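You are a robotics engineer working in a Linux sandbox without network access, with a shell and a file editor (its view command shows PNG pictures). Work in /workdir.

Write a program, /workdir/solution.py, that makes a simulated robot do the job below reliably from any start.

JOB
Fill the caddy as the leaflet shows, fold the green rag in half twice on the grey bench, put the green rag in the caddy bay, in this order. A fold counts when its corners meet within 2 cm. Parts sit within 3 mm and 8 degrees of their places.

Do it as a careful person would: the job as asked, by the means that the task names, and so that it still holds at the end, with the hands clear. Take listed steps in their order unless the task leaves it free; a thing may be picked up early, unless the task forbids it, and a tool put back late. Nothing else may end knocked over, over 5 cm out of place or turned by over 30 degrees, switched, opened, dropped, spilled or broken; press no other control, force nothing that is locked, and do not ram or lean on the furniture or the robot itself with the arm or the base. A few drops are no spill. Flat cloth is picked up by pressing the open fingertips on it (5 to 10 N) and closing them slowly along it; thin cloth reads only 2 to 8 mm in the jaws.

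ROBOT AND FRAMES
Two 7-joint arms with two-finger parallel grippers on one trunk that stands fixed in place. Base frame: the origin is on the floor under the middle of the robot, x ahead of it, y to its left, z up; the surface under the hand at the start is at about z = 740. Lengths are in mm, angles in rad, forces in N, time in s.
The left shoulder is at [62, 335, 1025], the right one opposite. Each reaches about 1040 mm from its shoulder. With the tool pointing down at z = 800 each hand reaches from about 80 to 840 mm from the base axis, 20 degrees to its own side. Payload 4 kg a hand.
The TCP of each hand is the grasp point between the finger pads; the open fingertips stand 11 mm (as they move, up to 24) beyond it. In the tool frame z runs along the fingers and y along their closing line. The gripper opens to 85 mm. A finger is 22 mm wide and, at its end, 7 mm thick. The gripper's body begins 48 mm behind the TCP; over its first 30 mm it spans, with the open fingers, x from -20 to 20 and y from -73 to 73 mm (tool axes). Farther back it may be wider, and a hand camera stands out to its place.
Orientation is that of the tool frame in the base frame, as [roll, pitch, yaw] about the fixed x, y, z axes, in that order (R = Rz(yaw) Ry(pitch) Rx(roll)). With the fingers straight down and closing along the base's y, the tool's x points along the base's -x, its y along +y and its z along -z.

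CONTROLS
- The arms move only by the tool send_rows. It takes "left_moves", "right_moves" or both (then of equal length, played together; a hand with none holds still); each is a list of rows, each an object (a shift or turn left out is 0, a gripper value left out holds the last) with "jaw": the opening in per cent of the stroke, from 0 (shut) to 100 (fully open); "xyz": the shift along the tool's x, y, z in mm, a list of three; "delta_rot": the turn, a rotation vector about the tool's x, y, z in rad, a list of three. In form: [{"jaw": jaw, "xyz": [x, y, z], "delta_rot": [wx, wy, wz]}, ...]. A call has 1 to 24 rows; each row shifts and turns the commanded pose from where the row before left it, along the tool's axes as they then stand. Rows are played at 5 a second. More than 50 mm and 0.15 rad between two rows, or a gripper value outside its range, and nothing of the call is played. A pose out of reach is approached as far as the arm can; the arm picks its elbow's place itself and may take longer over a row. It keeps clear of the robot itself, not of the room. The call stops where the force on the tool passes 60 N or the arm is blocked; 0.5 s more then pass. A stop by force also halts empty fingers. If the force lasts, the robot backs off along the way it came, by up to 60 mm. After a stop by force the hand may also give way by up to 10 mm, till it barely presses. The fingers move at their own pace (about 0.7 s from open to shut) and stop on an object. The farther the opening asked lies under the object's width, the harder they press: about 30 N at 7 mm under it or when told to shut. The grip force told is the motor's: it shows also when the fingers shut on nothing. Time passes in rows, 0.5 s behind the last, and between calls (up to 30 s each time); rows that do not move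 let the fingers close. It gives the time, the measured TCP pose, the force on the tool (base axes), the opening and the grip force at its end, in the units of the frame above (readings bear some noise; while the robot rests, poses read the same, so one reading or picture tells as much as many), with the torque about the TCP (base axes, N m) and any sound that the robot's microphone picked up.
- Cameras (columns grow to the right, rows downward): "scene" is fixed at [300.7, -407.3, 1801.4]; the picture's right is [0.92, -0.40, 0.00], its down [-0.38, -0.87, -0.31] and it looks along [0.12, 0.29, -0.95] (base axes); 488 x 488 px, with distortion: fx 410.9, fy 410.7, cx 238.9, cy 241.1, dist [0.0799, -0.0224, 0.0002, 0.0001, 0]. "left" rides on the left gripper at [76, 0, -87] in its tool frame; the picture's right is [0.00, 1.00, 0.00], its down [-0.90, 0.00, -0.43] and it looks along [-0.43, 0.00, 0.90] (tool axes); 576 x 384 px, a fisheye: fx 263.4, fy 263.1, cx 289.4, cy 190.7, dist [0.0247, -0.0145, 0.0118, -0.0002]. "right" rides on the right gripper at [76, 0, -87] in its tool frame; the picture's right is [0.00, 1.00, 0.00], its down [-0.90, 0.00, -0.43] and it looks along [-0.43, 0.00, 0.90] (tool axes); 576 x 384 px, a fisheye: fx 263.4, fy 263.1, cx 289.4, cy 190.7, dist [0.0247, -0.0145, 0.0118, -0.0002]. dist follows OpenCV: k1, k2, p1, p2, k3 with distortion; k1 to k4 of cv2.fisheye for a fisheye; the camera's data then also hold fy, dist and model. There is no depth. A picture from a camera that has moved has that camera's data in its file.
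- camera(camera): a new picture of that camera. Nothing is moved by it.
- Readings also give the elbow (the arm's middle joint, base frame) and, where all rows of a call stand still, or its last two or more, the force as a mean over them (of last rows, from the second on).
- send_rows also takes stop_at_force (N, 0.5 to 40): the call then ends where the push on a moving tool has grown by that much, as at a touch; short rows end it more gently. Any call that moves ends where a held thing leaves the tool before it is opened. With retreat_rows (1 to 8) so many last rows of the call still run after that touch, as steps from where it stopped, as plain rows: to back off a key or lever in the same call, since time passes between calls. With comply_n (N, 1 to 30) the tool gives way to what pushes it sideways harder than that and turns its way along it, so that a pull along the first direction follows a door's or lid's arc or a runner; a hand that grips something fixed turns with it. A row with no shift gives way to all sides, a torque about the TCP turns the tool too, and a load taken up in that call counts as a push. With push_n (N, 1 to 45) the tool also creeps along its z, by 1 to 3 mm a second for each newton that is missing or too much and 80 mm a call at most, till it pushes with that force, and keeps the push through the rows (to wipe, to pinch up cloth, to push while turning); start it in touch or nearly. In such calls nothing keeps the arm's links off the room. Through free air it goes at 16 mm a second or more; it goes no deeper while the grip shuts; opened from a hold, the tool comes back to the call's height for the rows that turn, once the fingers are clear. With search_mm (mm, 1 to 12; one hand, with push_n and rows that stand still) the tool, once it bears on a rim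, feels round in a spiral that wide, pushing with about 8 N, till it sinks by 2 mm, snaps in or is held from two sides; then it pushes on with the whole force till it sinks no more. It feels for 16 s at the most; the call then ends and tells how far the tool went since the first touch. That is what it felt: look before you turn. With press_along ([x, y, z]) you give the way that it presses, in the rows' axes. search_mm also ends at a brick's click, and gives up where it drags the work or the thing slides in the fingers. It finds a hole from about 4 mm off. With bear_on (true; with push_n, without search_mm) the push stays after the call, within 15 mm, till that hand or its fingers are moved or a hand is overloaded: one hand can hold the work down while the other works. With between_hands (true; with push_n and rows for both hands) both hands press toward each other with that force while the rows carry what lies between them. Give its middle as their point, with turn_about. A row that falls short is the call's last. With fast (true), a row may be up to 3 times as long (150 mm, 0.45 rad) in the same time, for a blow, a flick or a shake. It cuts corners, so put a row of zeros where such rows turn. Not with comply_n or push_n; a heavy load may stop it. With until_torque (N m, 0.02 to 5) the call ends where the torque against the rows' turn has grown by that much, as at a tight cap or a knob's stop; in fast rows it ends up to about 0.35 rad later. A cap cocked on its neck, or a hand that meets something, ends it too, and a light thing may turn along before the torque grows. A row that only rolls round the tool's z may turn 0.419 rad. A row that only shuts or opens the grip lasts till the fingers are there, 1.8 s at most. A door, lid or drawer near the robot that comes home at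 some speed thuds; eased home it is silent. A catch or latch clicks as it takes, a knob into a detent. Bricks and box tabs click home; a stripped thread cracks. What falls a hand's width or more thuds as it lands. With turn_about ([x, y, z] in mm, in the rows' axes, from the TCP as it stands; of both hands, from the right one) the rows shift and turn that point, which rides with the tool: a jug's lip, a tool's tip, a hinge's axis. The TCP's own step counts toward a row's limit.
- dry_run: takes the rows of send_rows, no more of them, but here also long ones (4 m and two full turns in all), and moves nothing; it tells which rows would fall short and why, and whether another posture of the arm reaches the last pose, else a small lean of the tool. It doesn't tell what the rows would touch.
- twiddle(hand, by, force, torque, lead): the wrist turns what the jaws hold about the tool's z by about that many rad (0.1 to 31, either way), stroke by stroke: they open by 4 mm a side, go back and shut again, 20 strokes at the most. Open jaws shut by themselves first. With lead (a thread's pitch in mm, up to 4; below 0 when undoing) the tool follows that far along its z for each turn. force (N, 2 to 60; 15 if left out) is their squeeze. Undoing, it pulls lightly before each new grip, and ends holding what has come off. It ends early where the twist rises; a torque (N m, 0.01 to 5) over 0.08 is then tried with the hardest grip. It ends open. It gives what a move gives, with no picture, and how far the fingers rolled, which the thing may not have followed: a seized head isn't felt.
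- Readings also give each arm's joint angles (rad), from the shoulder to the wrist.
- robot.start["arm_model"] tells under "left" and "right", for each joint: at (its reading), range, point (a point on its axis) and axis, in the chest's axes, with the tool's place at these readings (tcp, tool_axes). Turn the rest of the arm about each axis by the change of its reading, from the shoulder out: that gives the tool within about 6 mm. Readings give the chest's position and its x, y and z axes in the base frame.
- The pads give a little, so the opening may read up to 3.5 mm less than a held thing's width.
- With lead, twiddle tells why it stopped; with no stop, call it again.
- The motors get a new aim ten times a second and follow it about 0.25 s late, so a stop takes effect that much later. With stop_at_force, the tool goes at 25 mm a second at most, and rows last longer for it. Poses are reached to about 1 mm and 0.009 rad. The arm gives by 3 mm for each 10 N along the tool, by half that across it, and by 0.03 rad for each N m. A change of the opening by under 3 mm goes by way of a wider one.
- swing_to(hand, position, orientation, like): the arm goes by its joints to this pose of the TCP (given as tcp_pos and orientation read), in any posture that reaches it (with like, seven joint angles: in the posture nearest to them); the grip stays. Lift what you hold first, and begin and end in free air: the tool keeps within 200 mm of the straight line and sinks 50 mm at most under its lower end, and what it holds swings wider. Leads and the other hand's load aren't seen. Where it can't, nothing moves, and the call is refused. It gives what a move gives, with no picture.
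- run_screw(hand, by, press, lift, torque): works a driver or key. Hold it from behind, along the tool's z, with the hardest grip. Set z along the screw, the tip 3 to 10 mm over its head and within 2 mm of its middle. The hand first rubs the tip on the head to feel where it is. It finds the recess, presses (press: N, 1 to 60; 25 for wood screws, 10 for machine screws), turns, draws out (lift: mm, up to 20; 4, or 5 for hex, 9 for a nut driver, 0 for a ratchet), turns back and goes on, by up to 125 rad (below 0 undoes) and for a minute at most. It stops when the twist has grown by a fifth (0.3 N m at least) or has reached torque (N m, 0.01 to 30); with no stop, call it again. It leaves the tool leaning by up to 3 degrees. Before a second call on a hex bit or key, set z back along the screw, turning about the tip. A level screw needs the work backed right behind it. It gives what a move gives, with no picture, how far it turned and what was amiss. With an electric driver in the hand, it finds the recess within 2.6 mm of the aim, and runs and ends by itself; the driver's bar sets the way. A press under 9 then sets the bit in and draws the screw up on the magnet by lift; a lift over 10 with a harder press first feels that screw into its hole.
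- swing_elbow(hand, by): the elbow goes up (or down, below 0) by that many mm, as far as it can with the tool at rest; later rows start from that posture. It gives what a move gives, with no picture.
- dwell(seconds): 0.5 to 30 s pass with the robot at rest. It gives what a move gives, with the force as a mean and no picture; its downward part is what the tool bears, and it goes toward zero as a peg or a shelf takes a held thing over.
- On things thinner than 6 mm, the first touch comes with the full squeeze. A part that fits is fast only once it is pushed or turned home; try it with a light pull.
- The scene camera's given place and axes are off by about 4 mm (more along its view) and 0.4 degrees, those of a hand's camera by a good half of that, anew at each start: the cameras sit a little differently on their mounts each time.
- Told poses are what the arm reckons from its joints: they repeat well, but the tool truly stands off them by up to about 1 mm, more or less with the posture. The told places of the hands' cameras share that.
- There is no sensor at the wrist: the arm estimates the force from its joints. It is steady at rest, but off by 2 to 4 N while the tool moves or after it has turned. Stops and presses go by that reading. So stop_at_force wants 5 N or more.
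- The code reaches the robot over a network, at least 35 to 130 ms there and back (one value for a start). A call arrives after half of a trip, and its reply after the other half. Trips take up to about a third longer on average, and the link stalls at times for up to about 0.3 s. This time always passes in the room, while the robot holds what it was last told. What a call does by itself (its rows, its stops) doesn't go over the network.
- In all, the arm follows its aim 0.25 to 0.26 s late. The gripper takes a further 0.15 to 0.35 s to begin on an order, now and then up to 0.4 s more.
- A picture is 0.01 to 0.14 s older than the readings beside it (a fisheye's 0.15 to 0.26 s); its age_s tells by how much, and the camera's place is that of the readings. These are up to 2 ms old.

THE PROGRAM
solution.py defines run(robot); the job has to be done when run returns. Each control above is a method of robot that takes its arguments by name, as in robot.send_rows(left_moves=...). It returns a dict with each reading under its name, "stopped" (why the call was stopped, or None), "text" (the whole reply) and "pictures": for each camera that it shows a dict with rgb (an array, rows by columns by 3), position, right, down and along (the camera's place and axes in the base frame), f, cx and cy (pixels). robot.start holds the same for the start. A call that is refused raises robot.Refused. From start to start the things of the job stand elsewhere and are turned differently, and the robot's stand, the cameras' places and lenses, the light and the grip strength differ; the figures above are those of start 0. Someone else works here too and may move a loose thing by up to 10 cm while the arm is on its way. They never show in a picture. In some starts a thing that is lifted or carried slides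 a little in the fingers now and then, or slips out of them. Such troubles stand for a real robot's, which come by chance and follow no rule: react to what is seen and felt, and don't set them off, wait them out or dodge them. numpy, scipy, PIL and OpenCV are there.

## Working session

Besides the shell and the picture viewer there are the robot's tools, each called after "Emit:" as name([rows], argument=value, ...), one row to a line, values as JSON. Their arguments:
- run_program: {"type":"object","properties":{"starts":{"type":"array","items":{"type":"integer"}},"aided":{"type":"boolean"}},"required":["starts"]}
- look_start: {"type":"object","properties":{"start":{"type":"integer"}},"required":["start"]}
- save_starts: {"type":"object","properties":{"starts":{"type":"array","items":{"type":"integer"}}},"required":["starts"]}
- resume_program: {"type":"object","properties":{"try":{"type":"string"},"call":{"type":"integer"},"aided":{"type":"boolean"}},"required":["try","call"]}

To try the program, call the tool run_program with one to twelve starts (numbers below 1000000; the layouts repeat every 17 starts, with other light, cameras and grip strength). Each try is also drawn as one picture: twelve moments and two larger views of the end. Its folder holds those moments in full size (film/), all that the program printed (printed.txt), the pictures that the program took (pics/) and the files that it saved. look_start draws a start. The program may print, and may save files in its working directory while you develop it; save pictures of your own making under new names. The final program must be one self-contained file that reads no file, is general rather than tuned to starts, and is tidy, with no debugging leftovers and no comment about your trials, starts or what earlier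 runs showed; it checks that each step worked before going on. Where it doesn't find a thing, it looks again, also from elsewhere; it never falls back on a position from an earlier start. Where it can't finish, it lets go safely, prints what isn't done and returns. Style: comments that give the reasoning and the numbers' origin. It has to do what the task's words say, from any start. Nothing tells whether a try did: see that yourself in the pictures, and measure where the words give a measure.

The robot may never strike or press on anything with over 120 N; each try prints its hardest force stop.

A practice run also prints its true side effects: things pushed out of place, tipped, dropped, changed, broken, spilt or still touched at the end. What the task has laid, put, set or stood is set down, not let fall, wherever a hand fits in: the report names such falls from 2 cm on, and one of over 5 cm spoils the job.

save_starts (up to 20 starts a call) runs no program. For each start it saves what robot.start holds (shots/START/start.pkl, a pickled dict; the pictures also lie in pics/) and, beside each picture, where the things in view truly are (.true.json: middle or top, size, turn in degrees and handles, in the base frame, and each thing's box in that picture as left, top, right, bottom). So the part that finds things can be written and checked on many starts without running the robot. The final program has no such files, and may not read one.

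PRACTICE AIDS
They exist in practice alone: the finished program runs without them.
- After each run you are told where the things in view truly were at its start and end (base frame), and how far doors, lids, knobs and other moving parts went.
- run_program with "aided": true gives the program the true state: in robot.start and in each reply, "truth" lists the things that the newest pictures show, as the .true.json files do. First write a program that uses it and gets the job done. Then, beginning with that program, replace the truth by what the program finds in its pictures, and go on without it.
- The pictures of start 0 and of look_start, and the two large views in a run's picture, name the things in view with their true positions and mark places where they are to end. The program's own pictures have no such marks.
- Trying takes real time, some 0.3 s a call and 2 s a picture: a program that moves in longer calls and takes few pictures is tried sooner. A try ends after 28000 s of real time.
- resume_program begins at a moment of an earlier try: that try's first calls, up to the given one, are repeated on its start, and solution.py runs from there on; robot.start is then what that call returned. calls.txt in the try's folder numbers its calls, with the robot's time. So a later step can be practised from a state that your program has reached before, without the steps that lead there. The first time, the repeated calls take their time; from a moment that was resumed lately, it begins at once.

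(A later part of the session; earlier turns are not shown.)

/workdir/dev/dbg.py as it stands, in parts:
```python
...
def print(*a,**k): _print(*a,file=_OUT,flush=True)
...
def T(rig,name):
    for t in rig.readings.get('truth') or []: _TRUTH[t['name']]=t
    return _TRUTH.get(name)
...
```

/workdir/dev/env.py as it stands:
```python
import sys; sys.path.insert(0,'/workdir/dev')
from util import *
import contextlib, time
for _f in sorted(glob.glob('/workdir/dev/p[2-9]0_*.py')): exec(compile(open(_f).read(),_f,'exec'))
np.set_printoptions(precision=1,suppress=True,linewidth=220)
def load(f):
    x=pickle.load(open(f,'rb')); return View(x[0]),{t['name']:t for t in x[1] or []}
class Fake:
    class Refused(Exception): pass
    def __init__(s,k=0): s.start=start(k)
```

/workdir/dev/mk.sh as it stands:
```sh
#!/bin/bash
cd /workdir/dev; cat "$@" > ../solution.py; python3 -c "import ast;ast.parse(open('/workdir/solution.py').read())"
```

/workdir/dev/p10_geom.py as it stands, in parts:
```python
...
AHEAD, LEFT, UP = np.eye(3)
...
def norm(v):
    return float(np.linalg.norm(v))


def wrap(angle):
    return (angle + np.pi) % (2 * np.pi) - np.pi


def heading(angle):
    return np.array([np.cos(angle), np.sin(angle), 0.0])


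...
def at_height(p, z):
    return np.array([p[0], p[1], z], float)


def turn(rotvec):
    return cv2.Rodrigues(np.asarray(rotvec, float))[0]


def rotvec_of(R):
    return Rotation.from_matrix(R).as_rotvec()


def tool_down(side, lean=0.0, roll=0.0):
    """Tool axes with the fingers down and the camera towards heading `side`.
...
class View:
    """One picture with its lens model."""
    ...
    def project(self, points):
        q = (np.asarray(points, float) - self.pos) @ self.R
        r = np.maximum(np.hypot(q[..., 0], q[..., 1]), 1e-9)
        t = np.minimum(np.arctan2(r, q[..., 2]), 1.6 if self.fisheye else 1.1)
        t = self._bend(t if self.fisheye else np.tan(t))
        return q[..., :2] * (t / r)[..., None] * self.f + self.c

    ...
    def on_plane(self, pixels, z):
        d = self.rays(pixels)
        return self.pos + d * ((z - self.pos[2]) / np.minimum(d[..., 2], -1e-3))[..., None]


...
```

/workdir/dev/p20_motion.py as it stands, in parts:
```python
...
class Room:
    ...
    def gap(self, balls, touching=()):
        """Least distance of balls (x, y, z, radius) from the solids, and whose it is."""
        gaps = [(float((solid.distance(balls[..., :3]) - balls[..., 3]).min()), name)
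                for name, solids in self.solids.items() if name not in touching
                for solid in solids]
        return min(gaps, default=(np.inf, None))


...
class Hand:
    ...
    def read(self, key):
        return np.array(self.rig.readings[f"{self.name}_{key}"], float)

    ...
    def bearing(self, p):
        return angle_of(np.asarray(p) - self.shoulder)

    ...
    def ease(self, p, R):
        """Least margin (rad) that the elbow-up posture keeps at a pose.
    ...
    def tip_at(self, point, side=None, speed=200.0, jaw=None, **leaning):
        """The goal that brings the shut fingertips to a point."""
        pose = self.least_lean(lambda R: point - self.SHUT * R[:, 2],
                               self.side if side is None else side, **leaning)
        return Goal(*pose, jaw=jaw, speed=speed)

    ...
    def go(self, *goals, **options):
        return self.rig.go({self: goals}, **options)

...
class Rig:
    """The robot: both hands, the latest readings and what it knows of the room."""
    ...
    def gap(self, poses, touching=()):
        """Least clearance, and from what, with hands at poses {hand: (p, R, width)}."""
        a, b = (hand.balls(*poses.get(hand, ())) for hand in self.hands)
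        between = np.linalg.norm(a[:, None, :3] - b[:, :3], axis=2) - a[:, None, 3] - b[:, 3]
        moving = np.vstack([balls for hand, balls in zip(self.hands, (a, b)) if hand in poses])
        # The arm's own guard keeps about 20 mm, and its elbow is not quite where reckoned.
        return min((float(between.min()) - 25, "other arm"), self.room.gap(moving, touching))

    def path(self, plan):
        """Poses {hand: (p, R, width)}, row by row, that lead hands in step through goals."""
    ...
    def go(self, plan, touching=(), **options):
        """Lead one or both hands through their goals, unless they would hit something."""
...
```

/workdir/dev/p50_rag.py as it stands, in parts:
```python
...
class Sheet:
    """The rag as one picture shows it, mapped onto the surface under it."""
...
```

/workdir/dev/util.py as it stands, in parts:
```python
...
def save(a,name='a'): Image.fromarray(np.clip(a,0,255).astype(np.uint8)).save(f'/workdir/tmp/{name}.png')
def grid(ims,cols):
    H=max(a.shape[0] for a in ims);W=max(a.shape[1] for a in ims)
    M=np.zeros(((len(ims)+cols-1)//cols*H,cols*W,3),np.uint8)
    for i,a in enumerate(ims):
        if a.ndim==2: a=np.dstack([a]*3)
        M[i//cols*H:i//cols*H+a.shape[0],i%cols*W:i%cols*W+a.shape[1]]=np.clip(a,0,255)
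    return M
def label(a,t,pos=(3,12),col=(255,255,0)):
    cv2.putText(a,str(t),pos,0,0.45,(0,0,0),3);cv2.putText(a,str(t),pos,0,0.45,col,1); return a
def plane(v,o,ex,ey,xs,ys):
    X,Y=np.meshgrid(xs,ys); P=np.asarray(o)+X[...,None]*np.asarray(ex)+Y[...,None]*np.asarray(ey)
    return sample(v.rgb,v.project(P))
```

```bash
cd /workdir; for s in 1 3 4 6 9 10 13 15 16; do echo "=== $s"; cut -c1-150 runs/025_start$s/out.txt | grep -v draw_out | uniq -c | head -30 | cut -c6-; done
```

```text
=== 1
 1 [5 v1 t=13] zone 405.0 104.37110959806981 550.0 VAR 4.0 2.0 12.0 60.0
 1 [14 v2 t=31] take L w4.0 c2@13 l0.00
 1 [25 v3 t=59] take R w4.4 c1@19 l0.54
 1 [31 v3 t=73] laid 260 True span 220 open 0.21 4.0 4.4
 1 rag: no second corner can be taken
 1 [47 v5 t=104] take L w2.8 c2@38 l0.00
 1 [58 v6 t=131] take R w3.2 c0@51 l0.48
 1 rag: the way is blocked by the other arm
 1 [73 v7 t=163] take L w2.4 c2@37 l0.00
 1 [83 v8 t=186] take R w5.2 c1@20 l0.33
 1 [89 v8 t=199] laid 260 True span 247 open 0.62 2.0 5.2
 1 [98 v9 t=222] take L w2.0 c3@15 l0.00
 1 [104 v9 t=239] laid 260 True span 285 open 0.32 1.6 4.8
 1 rag: no second corner can be taken
 1 [120 v11 t=270] take L w3.6 c3@8 l0.00
 1 [130 v12 t=296] take R w5.6 c2@18 l0.42
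 1 [136 v12 t=312] laid 260 True span 261 open 0.25 3.6 5.2
 1 rag: no second corner can be taken
 1 [152 v14 t=342] take L w4.0 c3@23 l0.00
 1 [163 v15 t=372] take R w1.6 c2@38 l0.51
 1 [169 v15 t=387] laid 260 True span 237 open 0.38 4.4 1.6
 1 [178 v16 t=412] take L w2.4 c0@35 l0.00
 1 [184 v16 t=426] laid 260 True span 232 open 0.67 2.8 1.6
 1 [186 v16 t=429] TIME
=== 3
 1 [2 v0 t=6] swing [ 0.7  0.2  0.9  1.5 -0.2  1.5  0.1]
 1 [6 v1 t=16] zone 345 -34.774918343057344 450.0 VAR 4.0 4.0 12.0 48.0
 1 [14 v2 t=30] take L w3.6 c3@12 l0.00
 1 [24 v3 t=58] take R w2.4 c1@30 l0.00
 1 rag: the way is blocked by the other arm
 1 [38 v4 t=90] take L w3.2 c3@37 l0.00
 1 rag: the rag is not in view
 1 [55 v6 t=130] take L w3.6 c2@75 l0.00
 1 rag: the rag is not in view
 1 [72 v8 t=167] take L w6.8 c3@18 l0.00
 1 [83 v9 t=192] take R w3.6 c0@60 l0.12
 1 [89 v9 t=206] laid 260 True span 258 open 0.38 6.0 3.6
 1 rag: no second corner can be taken
 1 [105 v11 t=241] take L w5.2 c2@32 l0.00
 1 [116 v12 t=277] take R w3.6 c0@41 l0.00
 1 [122 v12 t=290] laid 260 True span 229 open 0.32 5.2 4.0
 1 rag: no second corner can be taken
 1 [138 v14 t=318] take L w9.6 c2@24 l0.00
 1 [148 v15 t=349] take R w2.8 c1@30 l0.00
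 1 [154 v15 t=366] laid 260 True span 257 open 0.35 2.8 2.8
 1 rag: no second corner can be taken
 1 [171 v17 t=398] take L w3.6 c2@72 l0.00
 1 rag: the rag is not in view
 1 [181 v18 t=425] TIME
=== 4
 1 [5 v1 t=13] zone 345 149.00342978340177 600.0 VAR 4.0 4.0 12.0 48.0
 1 [14 v2 t=38] take L w1.9 c3@16 l0.00
 1 [25 v3 t=67] take R w0.0 c1@58 l0.24
 1 rag: the right hand missed the rag
 1 [38 v4 t=90] take L w2.9 c3@31 l0.00
 1 rag: a move fell short
 1 [60 v6 t=147] take L w2.9 c3@19 l0.00
 1 [71 v7 t=175] take R w3.2 c1@35 l0.42
 1 [77 v7 t=191] laid 260 True span 206 open 0.28 2.9 2.9
 1 rag: no second corner can be taken
 1 [93 v9 t=221] take L w3.5 c3@12 l0.00
 1 [103 v10 t=247] take R w12.5 c1@42 l0.63
 1 rag: a move fell short
 1 [113 v10 t=273] TROUBLE a move fell short
=== 6
 1 [5 v1 t=13] zone 405.0 58.566396078358615 550.0 VAR 2.0 4.0 0.0 60.0
 1 [14 v2 t=38] take L w4.0 c3@13 l0.00
 1   !24 STOP stopped in row 2 (right hand): the held thing left the tool; the commanded pose is now the measured one
 1 rag: stopped in row 2 (right hand): the held thing left the tool; the commanded pose is now the measured one
 1 [37 v4 t=98] take L w4.3 c3@61 l0.00
 1 [47 v5 t=128] take R w2.4 c2@50 l0.42
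 1 rag: the way is blocked by the other arm
 1 [62 v6 t=161] take L w3.6 c3@19 l0.00
 1 [73 v7 t=196] take R w0.0 c1@63 l0.48
 1 rag: the right hand missed the rag
 1 [86 v8 t=223] take L w13.2 c3@27 l0.00
 1 [96 v9 t=252] take R w3.1 c0@7 l0.24
 1 [102 v9 t=268] laid 260 True span 268 open 0.31 12.8 2.9
 1 rag: no second corner can be taken
 1 [118 v11 t=306] take L w4.0 c3@42 l0.00
 1 rag: a move fell short
 1 [141 v13 t=363] take L w3.1 c3@59 l0.00
 1 [151 v14 t=390] take R w5.5 c1@39 l0.63
 1 rag: the way is blocked by the other arm
 1 [166 v15 t=421] take L w3.6 c2@85 l0.00
 1 rag: a move fell short
 1 [181 v16 t=460] TIME
=== 9
 1 [7 v3 t=13] zone 355 16.071601378868728 500 VAR 4.0 2.0 0.0 48.0
 1 [16 v4 t=30] take L w1.3 c3@25 l0.00
 1 rag: the left hand missed the rag
 1 [28 v5 t=58] take L w3.3 c3@21 l0.00
 1 rag: the rag is not in view
 1 [45 v7 t=100] take L w4.3 c3@28 l0.00
 1 [56 v8 t=137] take R w2.3 c0@45 l0.39
 1 rag: the way is blocked by the other arm
 1 [68 v9 t=166] take L w2.6 c0@55 l0.00
 1 rag: the rag is not in view
 1 [84 v11 t=203] take L w4.3 c2@55 l0.00
 1 rag: the way is blocked by the other arm
 1   !98 STOP stopped in row 5 (left hand): the held thing left the tool; the commanded pose is now the measured one
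 1 [100 v13 t=240] take L w3.6 c1@86 l0.00
 1 rag: the rag is not in view
 1 [117 v15 t=323] take L w38.0 c3@48 l0.00
 1 rag: the rag is not in view
 1 [135 v17 t=365] take L w2.0 c3@53 l0.00
 1 rag: the rag is not in view
 1 [152 v19 t=411] take L w4.0 c1@100 l0.00
 1 rag: the rag is not in view
 1 [162 v20 t=435] TIME
=== 10
 1 [5 v1 t=13] zone 345 -32.99657021659823 400.0 VAR 2.0 4.0 0.0 60.0
 1 [13 v2 t=34] take L w2.5 c3@21 l0.00
 1 [24 v3 t=68] take R w2.5 c1@16 l0.00
 1 [30 v3 t=82] laid 260 True span 292 open 0.64 2.9 2.5
 1 [39 v4 t=108] take L w2.9 c0@34 l0.00
 1 [45 v4 t=123] laid 260 True span 299 open 0.59 2.9 2.5
 1 [60 v6 t=160] take L w2.9 c3@28 l0.00 R w2.9 c2@23 l0.00
 1 [66 v6 t=174] laid 240 True span 250 open 0.83 2.9 2.9
 1 [72 v7 t=184] FOLD1 line at [138.0, 145.3]
 1 [77 v7 t=202] take L w2.5 c3@58 l0.00 R w3.2 c2@68 l0.00
 1 [83 v7 t=213] laid 124 True span 239 open 0.47 2.5 3.2
 1 [89 v8 t=223] HALF top-bottom [[-1, 20], [0, 15]]
 1 [94 v8 t=236] take L w3.6 c1@120 l0.00
 1 [98 v9 t=240] TROUBLE the crease was missed
=== 13
 1 [5 v1 t=13] zone 345 58.66940507429481 550.0 VAR 4.0 4.0 12.0 60.0
 1 [14 v2 t=31] take L w2.1 c3@24 l0.00
 1 [25 v3 t=65] take R w2.1 c1@43 l0.18
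 1 rag: the way is blocked by the other arm
 1 [38 v4 t=100] take L w0.0 c3@48 l0.00
 1 rag: the left hand missed the rag
 1 [49 v5 t=130] take L w3.7 c3@90 l0.00
 1 rag: the rag is not in view
 1 [66 v7 t=180] take L w3.7 c3@93 l0.00
 1 rag: the rag is not in view
 1 [83 v9 t=220] take L w6.9 c3@95 l0.00
 1 rag: the rag is not in view
 1 [99 v11 t=254] take L w6.9 c1@52 l0.00
 1 rag: the rag is not in view
 1 [116 v13 t=292] take L w3.9 c3@30 l0.00
 1 [126 v14 t=323] take R w3.9 c1@62 l0.45
 1 rag: the way is blocked by the other arm
 1 [140 v15 t=348] take L w2.1 c3@21 l0.00
 1 rag: the rag is not in view
 1 [156 v17 t=388] take L w2.8 c3@57 l0.00
 1 [167 v18 t=419] take R w2.1 c1@53 l0.24
 1 rag: the way is blocked by the other arm
 1 [173 v18 t=429] TIME
=== 15
 1 [5 v1 t=13] zone 405.0 -19.30554620708226 550.0 VAR 2.0 2.0 0.0 60.0
 1 [14 v2 t=34] take L w2.0 c2@14 l0.00
 1 [25 v3 t=66] take R w4.4 c1@39 l0.36
 1 rag: the way is blocked by the other arm
 1 [39 v4 t=98] take L w1.5 c3@41 l0.00
 1 [50 v5 t=124] take R w1.5 c1@37 l0.00
 1 rag: the way is blocked by the leaflet
 1 [69 v6 t=165] take L w2.0 c3@32 l0.00
 1 [80 v7 t=195] take R w2.0 c0@26 l0.09
 1 [86 v7 t=213] laid 260 True span 329 open 0.55 2.0 2.0
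 1 [95 v8 t=235] take L w3.2 c0@43 l0.00
 1 rag: the way is blocked by the other arm
 1 [111 v9 t=270] take L w2.4 c3@46 l0.00
 1 [122 v10 t=300] take R w2.4 c2@31 l0.12
 1 rag: the way is blocked by the other arm
 1 [136 v11 t=333] take L w2.7 c3@38 l0.00
 1 [147 v12 t=364] take R w2.0 c1@25 l0.15
 1 rag: the way is blocked by the other arm
 1 [159 v13 t=394] take L w2.4 c3@27 l0.00
 1 [169 v14 t=418] take R w2.0 c1@25 l0.00
 1 [175 v14 t=434] laid 260 True span 293 open 0.26 2.4 2.0
 1 [177 v14 t=437] TIME
=== 16
 1 [4 v0 t=13] swing [ 2.5 -0.3  2.2  1.5  0.2  1.4 -0.2]
 1 [6 v1 t=19] zone 405.0 17.566396078358615 500.0 VAR 4.0 2.0 0.0 48.0
 1 [15 v2 t=41] take L w3.7 c3@20 l0.00
 1 rag: the rag is not in view
 1 [32 v4 t=84] take L w1.9 c2@42 l0.00
 1 [42 v5 t=109] take R w2.2 c1@59 l0.21
 1 rag: the way is blocked by the other arm
 1 [54 v6 t=137] take L w3.7 c3@54 l0.00
 1 rag: a move fell short
 1 [77 v8 t=193] take L w3.3 c3@92 l0.00
 1 rag: the way is blocked by the other arm
 1 [93 v10 t=232] take L w3.7 c2@23 l0.00
 1 [103 v11 t=257] take R w3.0 c1@49 l0.24
 1 rag: the way is blocked by the other arm
 1 [116 v12 t=283] take L w9.2 c2@31 l0.00
 1 rag: the way is blocked by the other arm
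 1 [138 v14 t=362] take L w5.9 c3@32 l0.00
 1 [149 v15 t=389] take R w3.7 c0@33 l0.36
 1 rag: the way is blocked by the other arm
 1 [162 v16 t=418] take L w3.0 c3@30 l0.00
 1 [172 v17 t=447] take R w4.8 c1@24 l0.24
 1   !175 STOP stopped in row 10 (right hand): the held thing left the tool; the commanded pose is now the measured one
 1 [178 v17 t=464] laid 260 False span 283 open 0.53 3.0 0.0
 1 rag: the rag slipped
 1 [184 v17 t=475] TIME
```

```bash
cd /workdir; cat > tmp/vv.py <<'EOF'
import sys; sys.path.insert(0,'/workdir/dev')
from env import *
ims=[]
for a in sys.argv[2:]:
    run,ks=a.split(':')
    for k in ks.split(','):
        f=glob.glob(f'/workdir/runs/{run}/v{int(k):03d}_*.pkl')[0]
        v,t=load(f); im=cv2.resize(v.rgb,None,fx=.66,fy=.66,interpolation=cv2.INTER_AREA)
        ims.append(label(im.copy(),run[4:]+' '+os.path.basename(f)))
save(grid(ims,int(sys.argv[1])))
EOF
python3 tmp/vv.py 3 025_start0:2,3,4,5,15 025_start2:2,3,4 025_start8:2,3,5,7
```

```text
(no output)
```

View /workdir/tmp/a.png

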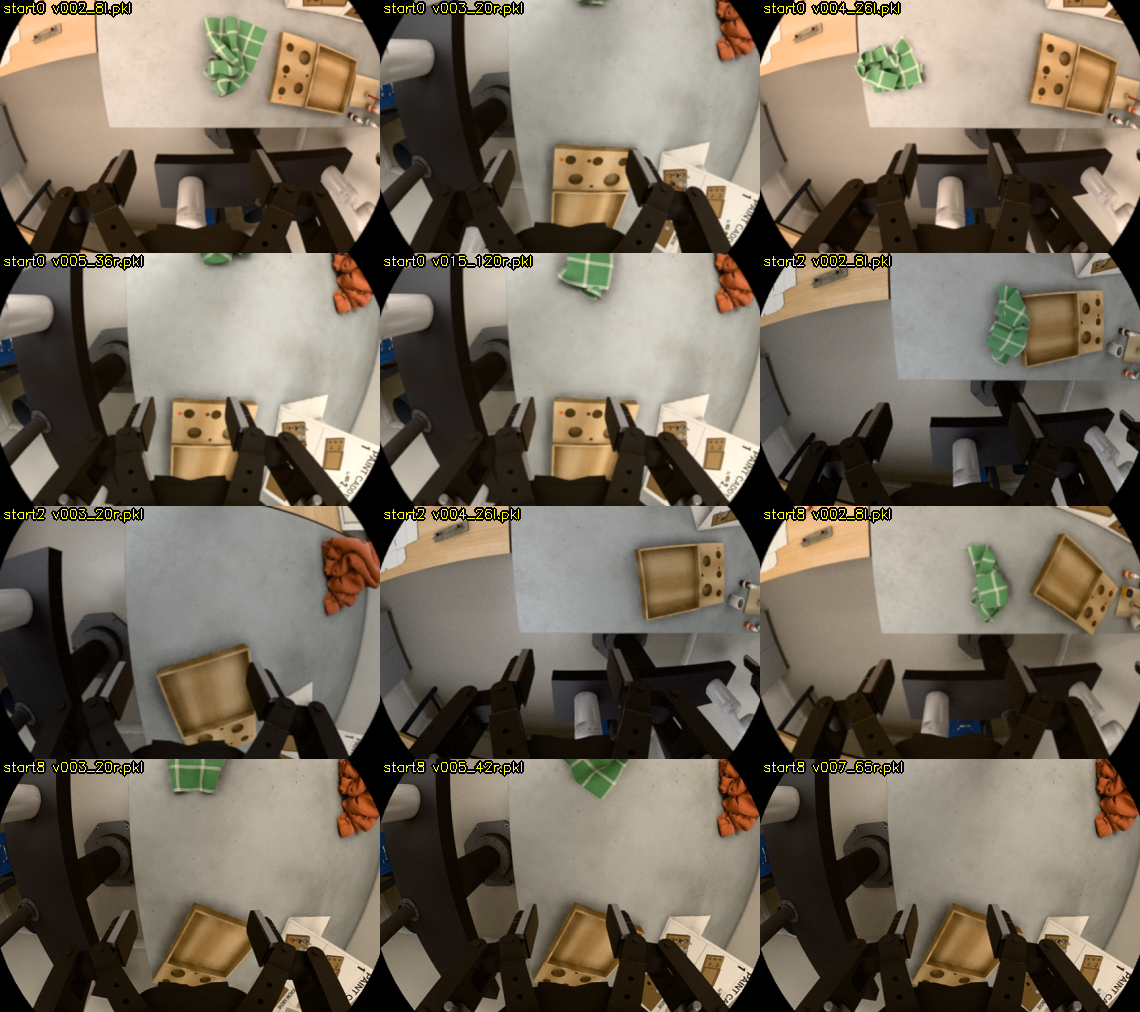

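```bash
cd /workdir; cat > tmp/rv.py <<'EOF'
import sys; sys.path.insert(0,'/workdir/dev')
from env import *
ims=[]
for a in sys.argv[2:]:
    run,ks=a.split(':')
    for k in ks.split(','):
        f=glob.glob(f'/workdir/runs/{run}/v{int(k):03d}_*.pkl')[0]
        v,t=load(f); c=np.array(t['green rag']['own_corners']) if 'green rag' in t else None
        m=np.array([*(c.mean(0)[:2] if c is not None else (500,300)),742.]); S=1.6; H=140
        im=plane(v,m,-LEFT,-AHEAD,np.arange(-H,H)*S,np.arange(-H,H)*S).copy()
        if c is not None:
            for i,p in enumerate(c):
                q=v.on_plane(v.project(p),742); u=(int(H-(q-m)[1]/S),int(H-(q-m)[0]/S)); cv2.circle(im,u,3,(255,0,0),1); label(im,i,(u[0]+4,u[1]),(255,80,80))
        ims.append(label(im,run[9:]+' '+os.path.basename(f)[:-4]))
save(grid(ims,int(sys.argv[1])))
EOF
python3 tmp/rv.py 5 025_start1:4,9,10,13,16 025_start3:10,13,16 025_start4:8 025_start6:10 025_start10:4,5,6,7,8 025_start15:8 025_start0:19 025_start15:7,14 025_start10:3
python3 - <<'EOF'
import json,glob,numpy as np
np.set_printoptions(precision=0,suppress=True,linewidth=200)
n=0
for s in (0,1,3,10,13,15):
    for l in open(f'/workdir/runs/025_start{s}/log.jsonl'):
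        r=json.loads(l)
        if r['control']=='dwell' and r['args']['seconds']==0.8:
            t=[t for t in r.get('truth') or [] if t['name']=='green rag']
            if t:
                c=np.array(t[0]['own_corners'])-np.array(r['left_tcp_pos'])+[0,0,24]
                print(s,r['n'],r['left_gripper_width'],[tuple(int(v) for v in p) for p in c[np.argsort(-c[:,2])]])
print(t)
EOF
```

```text
0 17 2.9 [(-17, -34, -68), (-16, -13, -116), (68, 10, -223), (4, 90, -256)]
0 33 6.8 [(46, 0, -6), (9, -89, -13), (0, -41, -137), (-3, -25, -170)]
0 50 5.1 [(-32, 0, -24), (37, 49, -139), (-2, 56, -175), (-7, 64, -194)]
0 67 4.8 [(20, -11, 16), (15, -10, -92), (15, -45, -122), (9, -46, -164)]
0 84 3.2 [(-38, -27, -47), (-29, 62, -125), (-12, 31, -146), (-8, 49, -168)]
0 100 8.7 [(-33, -71, -46), (-44, -61, -60), (35, -23, -131), (36, 21, -210)]
0 117 2.5 [(28, -4, -14), (72, 75, -146), (29, -29, -221), (28, 11, -296)]
0 142 2.9 [(-2, 60, -86), (-32, 4, -133), (-7, -35, -233), (8, -16, -256)]
0 165 5.1 [(1, 37, 12), (-108, 20, -120), (0, -69, -213), (12, -43, -293)]
1 17 4.0 [(2, -7, -6), (28, -39, -191), (-48, 8, -230), (25, 23, -326)]
1 50 2.8 [(15, -31, 8), (29, 22, -212), (-22, -19, -214), (-15, 24, -321)]
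1 75 2.0 [(23, -16, -28), (30, -1, -193), (-33, -26, -254), (21, 4, -329)]
1 122 3.6 [(-1, -8, -3), (-29, -118, -141), (-40, -17, -197), (-2, 14, -306)]
1 155 4.4 [(2, 20, 17), (34, 23, -175), (-13, 34, -177), (-50, 56, -277)]
3 16 3.6 [(0, 3, 11), (13, -82, -127), (-40, -61, -237), (15, 48, -293)]
3 41 3.2 [(-29, -14, -77), (8, 0, -106), (-30, 2, -217), (34, 72, -257)]
3 58 4.0 [(-9, 108, -16), (40, 65, -35), (4, 76, -196), (-1, 27, -268)]
3 75 6.0 [(0, 34, 8), (-36, -1, -101), (-45, -40, -213), (30, -63, -259)]
3 108 4.8 [(17, -27, 0), (47, 22, -127), (27, 66, -226), (-58, 30, -291)]
3 140 2.8 [(-54, 6, -61), (-37, -13, -95), (-24, -28, -269), (37, -26, -283)]
3 174 3.6 [(-29, 75, -2), (-38, -15, -90), (-44, 3, -223), (36, 85, -231)]
10 16 2.5 [(-3, -56, -5), (-21, -111, -198), (11, -23, -261), (-54, 36, -344)]
13 17 2.1 [(-39, -45, -91), (54, -3, -136), (16, 56, -280), (-37, 36, -299)]
13 52 3.2 [(-32, 23, -73), (-11, -62, -136), (3, 22, -226), (41, 49, -242)]
13 69 3.2 [(52, -73, -59), (-25, -68, -78), (16, -100, -99), (33, 11, -154)]
13 85 6.0 [(42, 11, -85), (34, 43, -118), (-2, -71, -124), (21, -20, -125)]
13 102 6.0 [(-61, 31, -49), (-3, 14, -65), (-5, 54, -84), (2, 104, -104)]
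13 118 3.7 [(-58, -53, -73), (-45, 42, -97), (41, -56, -163), (21, -11, -217)]
13 142 2.1 [(-16, -65, -77), (-36, 0, -107), (9, -52, -194), (-11, 58, -239)]
13 159 2.8 [(46, 63, -5), (-10, 37, -142), (10, 49, -224), (-7, -30, -281)]
15 17 2.0 [(10, -50, -22), (-77, 1, -75), (68, -35, -249), (12, 69, -272)]
15 42 1.5 [(-5, 41, 6), (-39, 96, -222), (12, 16, -276), (-29, -21, -364)]
15 72 2.0 [(2, -26, 13), (-30, -37, -184), (32, 14, -240), (10, 69, -341)]
15 114 2.4 [(25, -6, -41), (3, -101, -184), (12, 108, -207), (31, 18, -315)]
15 139 2.7 [(-27, 24, -22), (45, 24, -178), (-9, 44, -209), (-29, 11, -292)]
15 161 2.4 [(-21, -13, -12), (55, -66, -168), (-26, 38, -197), (-32, -16, -274)]
[{'name': 'green rag', 'centre': [481.0, 61.0, 1052.0], 'corners': [[422.0, 9.0, 944.0], [533.0, 14.0, 1011.0], [548.0, 85.0, 964.0], [460.0, 127.0, 1128.0]], 'top_z': 1203.0, 'own_corners': [[532.0, 14.0, 993.0], [444.0, 64.0, 887.0], [450.0, 119.0, 964.0], [455.0, 67.0, 1149.0]], 'lies_open': 0.14}]
```

View /workdir/tmp/a.png

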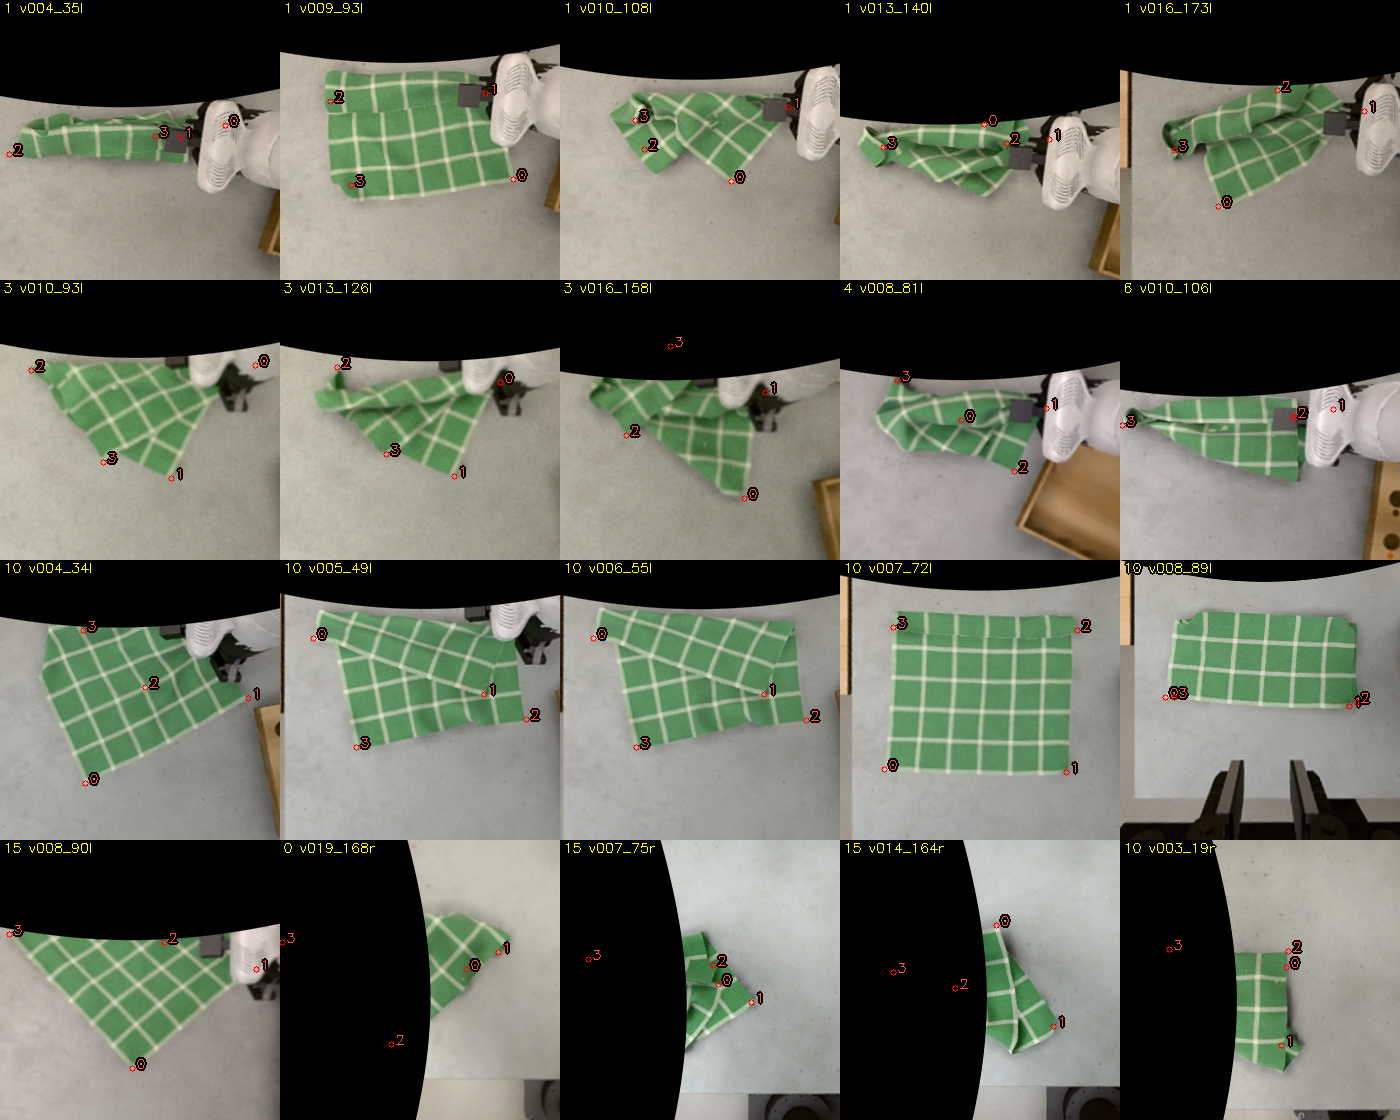

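```bash
cd /workdir; python3 - <<'EOF'
import json,glob,numpy as np
np.set_printoptions(precision=0,suppress=True,linewidth=200)
for l in open(f'/workdir/runs/025_start10/log.jsonl'):
    r=json.loads(l)
    if 60<=r['n']<=90:
        t=[t for t in r.get('truth') or [] if t['name']=='green rag']
        c=np.array(t[0]['own_corners']).astype(int).tolist() if t else None
        print(r['n'],r['control'][:4],np.array(r['left_tcp_pos']),np.array(r['right_tcp_pos']),c)
for s,ns in ((8,range(20,24)),(4,range(104,113))):
  for l in open(f'/workdir/runs/025_start{s}/log.jsonl'):
    r=json.loads(l)
    if r['n'] in ns: print(s,r['n'],r['control'][:4],np.array(r['left_tcp_pos']),np.array(r['right_tcp_pos']),{k:str(v)[:150] for k,v in r.items() if not k.startswith(('left_','right_','chest','truth','n','control','real','args','clock','stop','hardest'))})
EOF
head -c 1500 runs/025_start10/printed.txt; sed -n 1,12p runs/025_start10/calls.txt | cut -c1-200
```

```text
60 send [483. 273. 777.] [520.  44. 774.] [[602, 357, 741], [521, 84, 758], [522, 21, 750], [465, 292, 741]]
61 send [483. 273. 895.] [519.  43. 895.] [[523, 342, 748], [564, 112, 741], [522, 21, 869], [469, 292, 855]]
62 send [ 346.  299. 1059.] [ 344.   78. 1058.] [[366, 347, 798], [351, 78, 802], [344, 56, 1033], [334, 320, 1019]]
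63 send [ 345.  337. 1059.] [ 344.   80. 1058.] [[338, 368, 794], [319, 95, 804], [348, 61, 1029], [337, 355, 1018]]
64 send [ 330.  314. 1045.] [ 330.   63. 1045.] [[316, 348, 780], [302, 72, 788], [331, 44, 1015], [320, 333, 1004]]
65 dwel [ 330.  314. 1044.] [ 330.   63. 1044.] [[332, 349, 779], [316, 74, 788], [331, 44, 1014], [320, 333, 1004]]
66 send [616. 313. 778.] [616.  63. 779.] [[382, 350, 741], [383, 63, 758], [615, 44, 750], [599, 332, 743]]
67 send [615. 312. 777.] [615.  62. 779.] [[382, 350, 741], [383, 63, 759], [604, 43, 748], [607, 330, 759]]
68 send [615. 313. 906.] [615.  63. 906.] [[382, 350, 741], [383, 63, 759], [604, 43, 748], [608, 330, 760]]
69 send [615. 313. 905.] [614.  62. 984.] [[382, 350, 741], [383, 63, 759], [604, 43, 748], [608, 330, 760]]
70 send [615. 313. 905.] [ 405. -224. 1063.] [[382, 350, 741], [383, 63, 759], [604, 43, 748], [608, 330, 760]]
71 send [ 458.  188. 1140.] [ 405. -223. 1064.] [[382, 350, 741], [383, 63, 759], [604, 43, 748], [608, 330, 760]]
1 5.4 s send_rows
2 6.4 s send_rows
3 12.0 s send_rows
4 13.0 s send_rows
5 13.1 s camera
6 14.7 s send_rows
7 15.9 s send_rows
8 16.0 s camera
9 21.7 s send_rows
10 22.9 s send_rows
11 32.5 s send_rows
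12 33.5 s send_rowsTraceback (most recent call last):
  File "<stdin>", line 8, in <module>
KeyError: 'left_tcp_pos'
```

```bash
cd /workdir; cat > tmp/lg2.py <<'EOF'
import json,sys,numpy as np
np.set_printoptions(precision=0,suppress=True,linewidth=200)
run,a,b=sys.argv[1],int(sys.argv[2]),int(sys.argv[3]); cor=len(sys.argv)>4
last={}
for l in open(f'/workdir/runs/{run}/log.jsonl'):
    r=json.loads(l); last.update(r)
    if a<=r['n']<=b:
        t=[t for t in r.get('truth') or [] if t['name']=='green rag']
        c=np.array(t[0]['own_corners']).astype(int).tolist() if t and cor else ''
        ex={k:str(v)[:170] for k,v in r.items() if not k.startswith(('left_','right_','chest','truth','n','control','real','args','clock','stop','hardest','camera'))}
        print(r['n'],r['control'][:4],np.array(last['left_tcp_pos']),np.array(last['right_tcp_pos']),c,ex or '')
EOF
python3 tmp/lg2.py 025_start10 72 89 c; python3 tmp/lg2.py 025_start8 20 23; python3 tmp/lg2.py 025_start4 104 112
```

```text
72 came [ 458.  188. 1140.] [ 405. -223. 1064.] [[382, 350, 741], [383, 63, 759], [604, 43, 748], [608, 330, 760]] {'taken': ''}
73 send [525. 309. 765.] [518.  73. 766.] [[382, 350, 741], [383, 63, 759], [604, 43, 748], [608, 330, 760]] {"left joints allow a turn about the tool's z of": '[5.585, -2.443]', "right joints allow a turn about the tool's z of": '[4.363, -2.793]'}
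74 send [525. 310. 762.] [519.  74. 763.] [[382, 350, 741], [383, 63, 759], [604, 43, 748], [608, 330, 760]] {"left joints allow a turn about the tool's z of": '[5.585, -2.443]', "right joints allow a turn about the tool's z of": '[4.363, -2.793]'}
75 send [526. 310. 766.] [520.  74. 766.] [[403, 351, 741], [403, 63, 758], [582, 45, 745], [584, 333, 760]] {"left joints allow a turn about the tool's z of": '[5.585, -2.443]', "right joints allow a turn about the tool's z of": '[4.363, -2.793]'}
76 send [524. 310. 777.] [519.  73. 776.] [[401, 351, 741], [400, 64, 759], [579, 44, 745], [578, 331, 760]] {"left joints allow a turn about the tool's z of": '[5.585, -2.443]', "right joints allow a turn about the tool's z of": '[4.363, -2.793]'}
77 send [524. 310. 776.] [519.  73. 776.] [[401, 351, 741], [400, 64, 759], [579, 44, 745], [578, 331, 760]] {"left joints allow a turn about the tool's z of": '[5.585, -2.443]', "right joints allow a turn about the tool's z of": '[4.363, -2.793]'}
78 send [524. 310. 894.] [518.  73. 894.] [[484, 352, 782], [483, 70, 755], [526, 43, 748], [527, 333, 750]] {"left joints allow a turn about the tool's z of": '[5.585, -2.443]', "right joints allow a turn about the tool's z of": '[4.189, -2.618]'}
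79 send [375. 301. 944.] [375.  76. 944.] [[371, 352, 829], [336, 82, 808], [386, 40, 797], [403, 325, 799]] {"left joints allow a turn about the tool's z of": '[4.712, -1.571]', "right joints allow a turn about the tool's z of": '[4.538, -3.142]'}
80 send [375. 324. 943.] [375.  78. 944.] [[366, 367, 825], [341, 88, 808], [388, 57, 795], [390, 345, 797]] {"left joints allow a turn about the tool's z of": '[4.712, -1.571]'}
81 send [360. 308. 930.] [360.  69. 929.] [[383, 346, 803], [312, 72, 798], [370, 45, 779], [377, 333, 785]] {"left joints allow a turn about the tool's z of": '[4.712, -1.571]', "right joints allow a turn about the tool's z of": '[4.538, -3.316]'}
82 dwel [360. 308. 930.] [360.  69. 929.] [[382, 349, 804], [322, 76, 794], [379, 45, 780], [380, 332, 784]] 
83 send [530. 308. 777.] [530.  69. 776.] [[408, 348, 743], [411, 61, 762], [414, 41, 741], [408, 332, 741]] {"left joints allow a turn about the tool's z of": '[5.585, -2.443]', "right joints allow a turn about the tool's z of": '[4.363, -2.793]'}
84 send [530. 308. 777.] [529.  69. 776.] [[408, 348, 741], [410, 62, 762], [413, 41, 741], [408, 332, 741]] {"left joints allow a turn about the tool's z of": '[5.585, -2.443]', "right joints allow a turn about the tool's z of": '[4.363, -2.793]'}
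85 send [570. 308. 905.] [569.  69. 904.] [[420, 351, 741], [411, 64, 761], [412, 44, 741], [420, 336, 741]] {"left joints allow a turn about the tool's z of": '[5.411, -2.269]', "right joints allow a turn about the tool's z of": '[4.189, -2.443]'}
86 send [570. 307. 904.] [569.  68. 985.] [[420, 351, 741], [411, 64, 761], [412, 44, 741], [420, 336, 741]] {"right joints allow a turn about the tool's z of": '[4.014, -2.443]'}
87 send [570. 307. 904.] [ 404. -223. 1064.] [[420, 351, 741], [411, 64, 761], [412, 44, 741], [420, 336, 741]] {"right joints allow a turn about the tool's z of": '[3.316, -2.793]'}
88 send [437. 189. 982.] [ 405. -222. 1064.] [[420, 351, 741], [411, 64, 761], [412, 44, 741], [420, 336, 741]] {"left joints allow a turn about the tool's z of": '[4.538, -3.84]'}
89 came [437. 189. 982.] [ 405. -222. 1064.] [[420, 351, 741], [411, 64, 761], [412, 44, 741], [420, 336, 741]] {'taken': ''}
20 came [558. 499. 814.] [ 482.  170. 1017.]  {'taken': ''}
21 send [558. 499. 814.] [484. 333. 769.]  {"right joints allow a turn about the tool's z of": '[3.142, -3.316]'}
22 send [558. 499. 814.] [487. 337. 765.]  {"right joints allow a turn about the tool's z of": '[3.142, -3.316]'}
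23 send [557. 499. 814.] [490. 338. 768.]  {"right joints allow a turn about the tool's z of": '[3.142, -3.316]'}
104 send [494. 609. 895.] [508. 422. 890.]  {"left joints allow a turn about the tool's z of": '[4.887, -2.793]', "right joints allow a turn about the tool's z of": '[3.491, -2.967]'}
105 send [ 344.  465. 1079.] [ 341.  290. 1078.]  {"left joints allow a turn about the tool's z of": '[4.189, -1.92]', "right joints allow a turn about the tool's z of": '[3.491, -2.967]'}
106 send [ 344.  614. 1078.] [ 341.  292. 1078.]  {"left joints allow a turn about the tool's z of": '[4.014, -2.443]'}
107 send [ 330.  535. 1065.] [ 330.  225. 1065.]  {"left joints allow a turn about the tool's z of": '[4.014, -2.094]', "right joints allow a turn about the tool's z of": '[3.491, -2.793]'}
108 dwel [ 330.  534. 1065.] [ 330.  224. 1065.]  
109 send [636. 534. 778.] [628. 224. 802.]  {"left joints allow a turn about the tool's z of": '[4.887, -2.269]', "right joints allow a turn about the tool's z of": '[3.84, -2.618]'}
110 send [636. 535. 777.] [628. 224. 802.]  {"left joints allow a turn about the tool's z of": '[4.887, -2.269]'}
111 send [636. 534. 905.] [628. 224. 802.]  {"left joints allow a turn about the tool's z of": '[4.712, -2.094]'}
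112 send [637. 535. 904.] [630. 223. 802.]  {"right joints allow a turn about the tool's z of": '[3.84, -2.443]'}
```

```bash
cd /workdir; cat > tmp/shear.py <<'EOF'
import sys; sys.path.insert(0,'/workdir/dev')
from env import *
def shear(f):
    x=pickle.load(open(f,'rb')); v=View(x[0] if isinstance(x,tuple) else x)
    s=Sheet(v); P=s.points; g=s.read(s.green,P); 
    d=np.min(np.linalg.norm(P[::1,None,:2]-s.outline[None,::6,:2],axis=2),1); w=np.clip((d-6)/20,0,1); g=(g-np.average(g,weights=w))*w
    A=np.radians(np.arange(-90,90,.5)); out=[]
    for a in A:
        t=P@heading(a); out.append(max(abs(sum(np.abs((g*np.exp(2j*np.pi*t*h/pp)).sum())**2 for h in(1,2,3,4))) for pp in (48.5,49.5,50.5)))
    out=np.array(out); i=out.argmax(); o2=np.where(np.abs(np.cos(A-A[i]))<.4,out,0); j=o2.argmax()
    return np.degrees(A[i]),np.degrees(A[j]),round((np.degrees(A[j]-A[i]))%180,1),round(s.area/297**2,2)
for f in sorted(glob.glob('/workdir/runs/025_start10/v00[4-8]*'))+sorted(glob.glob('/workdir/runs/025_start15/v008*'))+sorted(glob.glob('/workdir/runs/025_start1/v009*'))+sorted(glob.glob('/workdir/runs/01[4-7]_start15/v*.pkl')):
    try: print(f[14:],shear(f))
    except Exception as e: print(f[14:],'ERR',e)
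EOF
python3 tmp/shear.py; python3 - <<'EOF'
import json
for s in (4,):
  for l in open(f'/workdir/runs/025_start{s}/log.jsonl'):
    r=json.loads(l)
    if r['n'] in (108,109,112): print({k:v for k,v in r.items() if k.startswith('right')})
  t=[t for t in r.get('truth') or [] if t['name']=='paint caddy']; print(t)
EOF
python3 tmp/lg2.py 025_start8 24 27 | cut -c1-250;  tail -30 runs/025_start8/printed.txt | cut -c1-300 | head
```

```text
025_start10/v004_34l.pkl (np.float64(-65.0), np.float64(26.0), np.float64(91.0), 0.57)
025_start10/v005_49l.pkl (np.float64(-17.5), np.float64(89.0), np.float64(106.5), 0.58)
025_start10/v006_55l.pkl (np.float64(-18.5), np.float64(89.0), np.float64(107.5), 0.59)
025_start10/v007_72l.pkl (np.float64(87.0), np.float64(-1.5000000000000002), np.float64(91.5), 0.79)
025_start10/v008_89l.pkl (np.float64(85.0), np.float64(-3.0000000000000004), np.float64(92.0), 0.45)
025_start15/v008_90l.pkl (np.float64(38.0), np.float64(-45.5), np.float64(96.5), 0.44)
025_start1/v009_93l.pkl (np.float64(-80.0), np.float64(7.499999999999999), np.float64(87.5), 0.54)
014_start15/v01start.pkl (np.float64(-83.0), np.float64(30.5), np.float64(113.5), 0.21)
014_start15/v02tail.pkl (np.float64(-32.0), np.float64(48.00000000000001), np.float64(80.0), 0.12)
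014_start15/v03.pkl (np.float64(33.5), np.float64(-54.0), np.float64(92.5), 0.37)
014_start15/v04.pkl (np.float64(-4.5), np.float64(84.5), np.float64(89.0), 0.6)
014_start15/v05.pkl (np.float64(-7.0), np.float64(83.0), np.float64(90.0), 0.58)
014_start15/v06tail.pkl (np.float64(-0.5), np.float64(79.0), np.float64(79.5), 0.18)
014_start15/v07.pkl (np.float64(35.5), np.float64(-78.0), np.float64(66.5), 0.28)
014_start15/v08.pkl (np.float64(37.0), np.float64(-45.0), np.float64(98.0), 0.26)
015_start15/v1.pkl (np.float64(87.5), np.float64(-1.5000000000000002), np.float64(91.0), 0.82)
015_start15/v1hung.pkl (np.float64(32.0), np.float64(-35.0), np.float64(113.0), 1.09)
016_start15/v1.pkl (np.float64(87.5), np.float64(-1.5000000000000002), np.float64(91.0), 0.82)
016_start15/v2.pkl (np.float64(89.5), np.float64(0.5), np.float64(91.0), 0.47)
017_start15/v1.pkl (np.float64(85.0), np.float64(-4.5), np.float64(90.5), 0.04)
017_start15/v2.pkl (np.float64(-90.0), np.float64(1.0), np.float64(91.0), 0.24)
{'right_tcp_pos': [330.0, 224.0, 1064.8], 'right_orientation': [3.14, 0.001, 1.574], 'right_force': [1.4, 1.2, -1.8], 'right_mean force': [0.9, 1.01, -1.06], 'right_ft_torque': [-0.27, 0.18, -0.05], 'right_gripper_width': 12.5, 'right_finger_force': 39.4, 'right_joint angles': [0.955, 0.888, -0.7, 0.525, 0.543, 1.822, 0.279], 'right_elbow': [253.0, -69.0, 1292.8]}
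{'right_tcp_pos': [628.0, 223.6, 801.6], 'right_orientation': [2.92, -0.218, 1.592], 'right_force': [-10.7, -3.6, 26.5], 'right_ft_torque': [-0.65, 0.28, -0.14], 'right_gripper_width': 12.5, 'right_finger_force': 39.4, 'right_joint angles': [0.625, 1.279, -0.635, 0.581, 0.675, 1.084, 0.586], 'right_elbow': [389.9, -100.0, 1150.1], "right joints allow a turn about the tool's z of": [3.84, -2.618]}
{'right_tcp_pos': [629.5, 223.1, 802.3], 'right_orientation': [2.924, -0.218, 1.591], 'right_force': [1.3, -0.6, -1.3], 'right_mean force': [1.32, -0.5, -0.89], 'right_ft_torque': [-0.34, 0.05, -0.06], 'right_gripper_width': 55.7, 'right_finger_force': 0.0, 'right_joint angles': [0.625, 1.278, -0.632, 0.578, 0.668, 1.087, 0.592], 'right_elbow': [389.9, -100.9, 1149.9], "right joints allow a turn about the tool's z of": [3.84, -2.443]}
[{'name': 'paint caddy', 'centre': [479.0, 109.0, 757.0], 'size': [330.0, 210.0, 34.0], 'yaw': 62.0, 'tilt': 0, 'foot_top_z': [740.0, 774.0]}]
24 send [558. 499. 814.] [486. 336. 772.]  {"right joints allow a turn about the tool's z of": '[3.142, -3.316]'}
25 send [558. 499. 814.] [486. 336. 772.]  {"left joints allow a turn about the tool's z of": '[5.061, -2.618]'}
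26 send [558. 498. 905.] [486. 336. 772.]  {"left joints allow a turn about the tool's z of": '[5.061, -2.618]'}
27 send [558. 498. 904.] [486. 336. 772.]  {"right joints allow a turn about the tool's z of": '[3.142, -3.316]'}
```

```bash
cd /workdir; cat > dev/t_guard.py <<'EOF'
def prep(rig):
    for h,y in ((rig.left,300),(rig.right,-300)):
        h.go(h.tip_at(np.array([450,y,1060.]),0.0))
def dry(rig,poses):
    a={}
    for h,(p,R,w) in poses.items():
        a[h.name+'_moves']=[{'xyz':(h.R.T@(p-h.p)).tolist(),'delta_rot':rotvec_of(h.R.T@R).tolist(),'jaw':w/.85}]
    return rig.robot.dry_run(**a)
def run(robot):
  try:
    rig=Rig(robot); prep(rig); L,R=rig.hands; res=[]; first=0
    for phi in (50,90,130):
      for sl,sr in ((0,0),(0,180),(-90,-90),(180,0)):
        ph=np.radians(phi); a=wrap(ph+np.radians(sl)); b=wrap(ph+np.radians(sr)); mid=np.array([500,230,1000.])
        if abs(wrap(a-L.bearing(mid)))>2.5 or abs(wrap(b-R.bearing(mid)))>2.5: continue
        try: rig.go({L:[L.tip_at(mid+170*heading(ph),a,jaw=48)],R:[R.tip_at(mid-170*heading(ph),b,jaw=48)]})
        except Trouble as e: print('skip',phi,sl,sr,e); continue
        for lean in (0,0.3):
            def poses(d):
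                out={}
                for h,s,w in ((L,a,1),(R,b,-1)):
                    Rm=turn(np.cross(UP,heading(ph))*w*lean)@tool_down(s); t=at_height(mid,900)+w*d/2*heading(ph)
                    out[h]=(t-24*Rm[:,2],Rm,48)
                return out
            lo,hi=20,340
            for _ in range(6):
                d=(lo+hi)/2; r=dry(rig,poses(d)); txt=r['text']
                if first<4: print(d,{k:v for k,v in r.items() if k!='truth'}); first+=1
                bad='short' in txt and 'no row' not in txt.lower() and 'none' not in txt.lower()
                if bad: lo=d; why=txt
                else: hi=d
            P=poses(hi); print(phi,sl,sr,lean,'min d',hi,'my gap',np.round(rig.gap(P)[0]),'ease',[round(h.ease(*P[h][:2]),2) for h in P],why[:160] if lo>20 else '')
  except Exception: print(_tb.format_exc()[-900:])
EOF
dev/mk.sh p10_geom.py p20_motion.py dbg.py t_guard.py
```

```text
(no output)
```

Emit:
run_program(starts=[10], aided=true)

```text
start 10: the program ran to its end; ended at 61 s after 123 calls; force stops 0; side effects: none; picture: runs/026_start10/film.png
truly, at the start (base frame, mm): paint caddy middle [469.0, -215.0, 757.0], turned -79.0 degrees; orange dropper bottle middle [382.0, -634.0, 787.0], turned -115.0 degrees; brown dropper bottle middle [538.0, -566.0, 779.0], turned 158.0 degrees; grey dropper bottle middle [296.0, -470.0, 779.0], turned 39.0 degrees; yellow pigment jar middle [440.0, -551.0, 769.0], turned 130.0 degrees; white rinsing cup middle [345.0, -707.0, 772.0], turned -6.0 degrees; red stippling brush middle [416.0, -593.0, 818.0], turned -93.0 degrees; green rag middle [450.0, 39.0, 764.0], its own corners [[456.0, 72.0, 741.0], [363.0, 25.0, 741.0], [389.0, 52.0, 790.0], [538.0, 79.0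, 741.0]], 19% lying open; grey bench top [675.0, -220.0, 740.0], turned -90.0 degrees; caddy bay top [481.0, -276.0, 746.0], turned -79.0 degrees; bottle board middle [421.0, -593.0, 753.0], turned -93.0 degrees; paint caddy leaflet middle [762.0, -331.0, 873.0], turned -86.0 degrees
truly, at the end (base frame, mm): paint caddy middle [469.0, -215.0, 757.0], turned -79.0 degrees; orange dropper bottle middle [382.0, -634.0, 787.0], turned -115.0 degrees; brown dropper bottle middle [538.0, -566.0, 779.0], turned 158.0 degrees; grey dropper bottle middle [296.0, -470.0, 779.0], turned 39.0 degrees; yellow pigment jar middle [440.0, -551.0, 769.0], turned 130.0 degrees; white rinsing cup middle [345.0, -707.0, 772.0], turned -6.0 degrees; red stippling brush middle [416.0, -593.0, 818.0], turned -93.0 degrees; green rag middle [450.0, 39.0, 764.0], its own corners [[456.0, 72.0, 741.0], [363.0, 25.0, 741.0], [389.0, 52.0, 790.0], [538.0, 79.0, 741.0]], 19% lying open; grey bench top [675.0, -220.0, 740.0], turned -90.0 degrees; caddy bay top [481.0, -276.0, 746.0], turned -79.0 degrees; orange t-shirt middle [872.0, 278.0, 784.0], its own corners (two of the hem, then the upper outer ends) [[778.0, 270.0, 743.0], [882.0, 297.0, 742.0], [791.0, 149.0, 752.0], [803.0, 338.0, 741.0]], the middle of its top edge [982.0, 246.0, 745.0], 12% lying open; rusty roadside barrier middle [605.0, 613.0, 752.0], turned -86.0 degrees
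```

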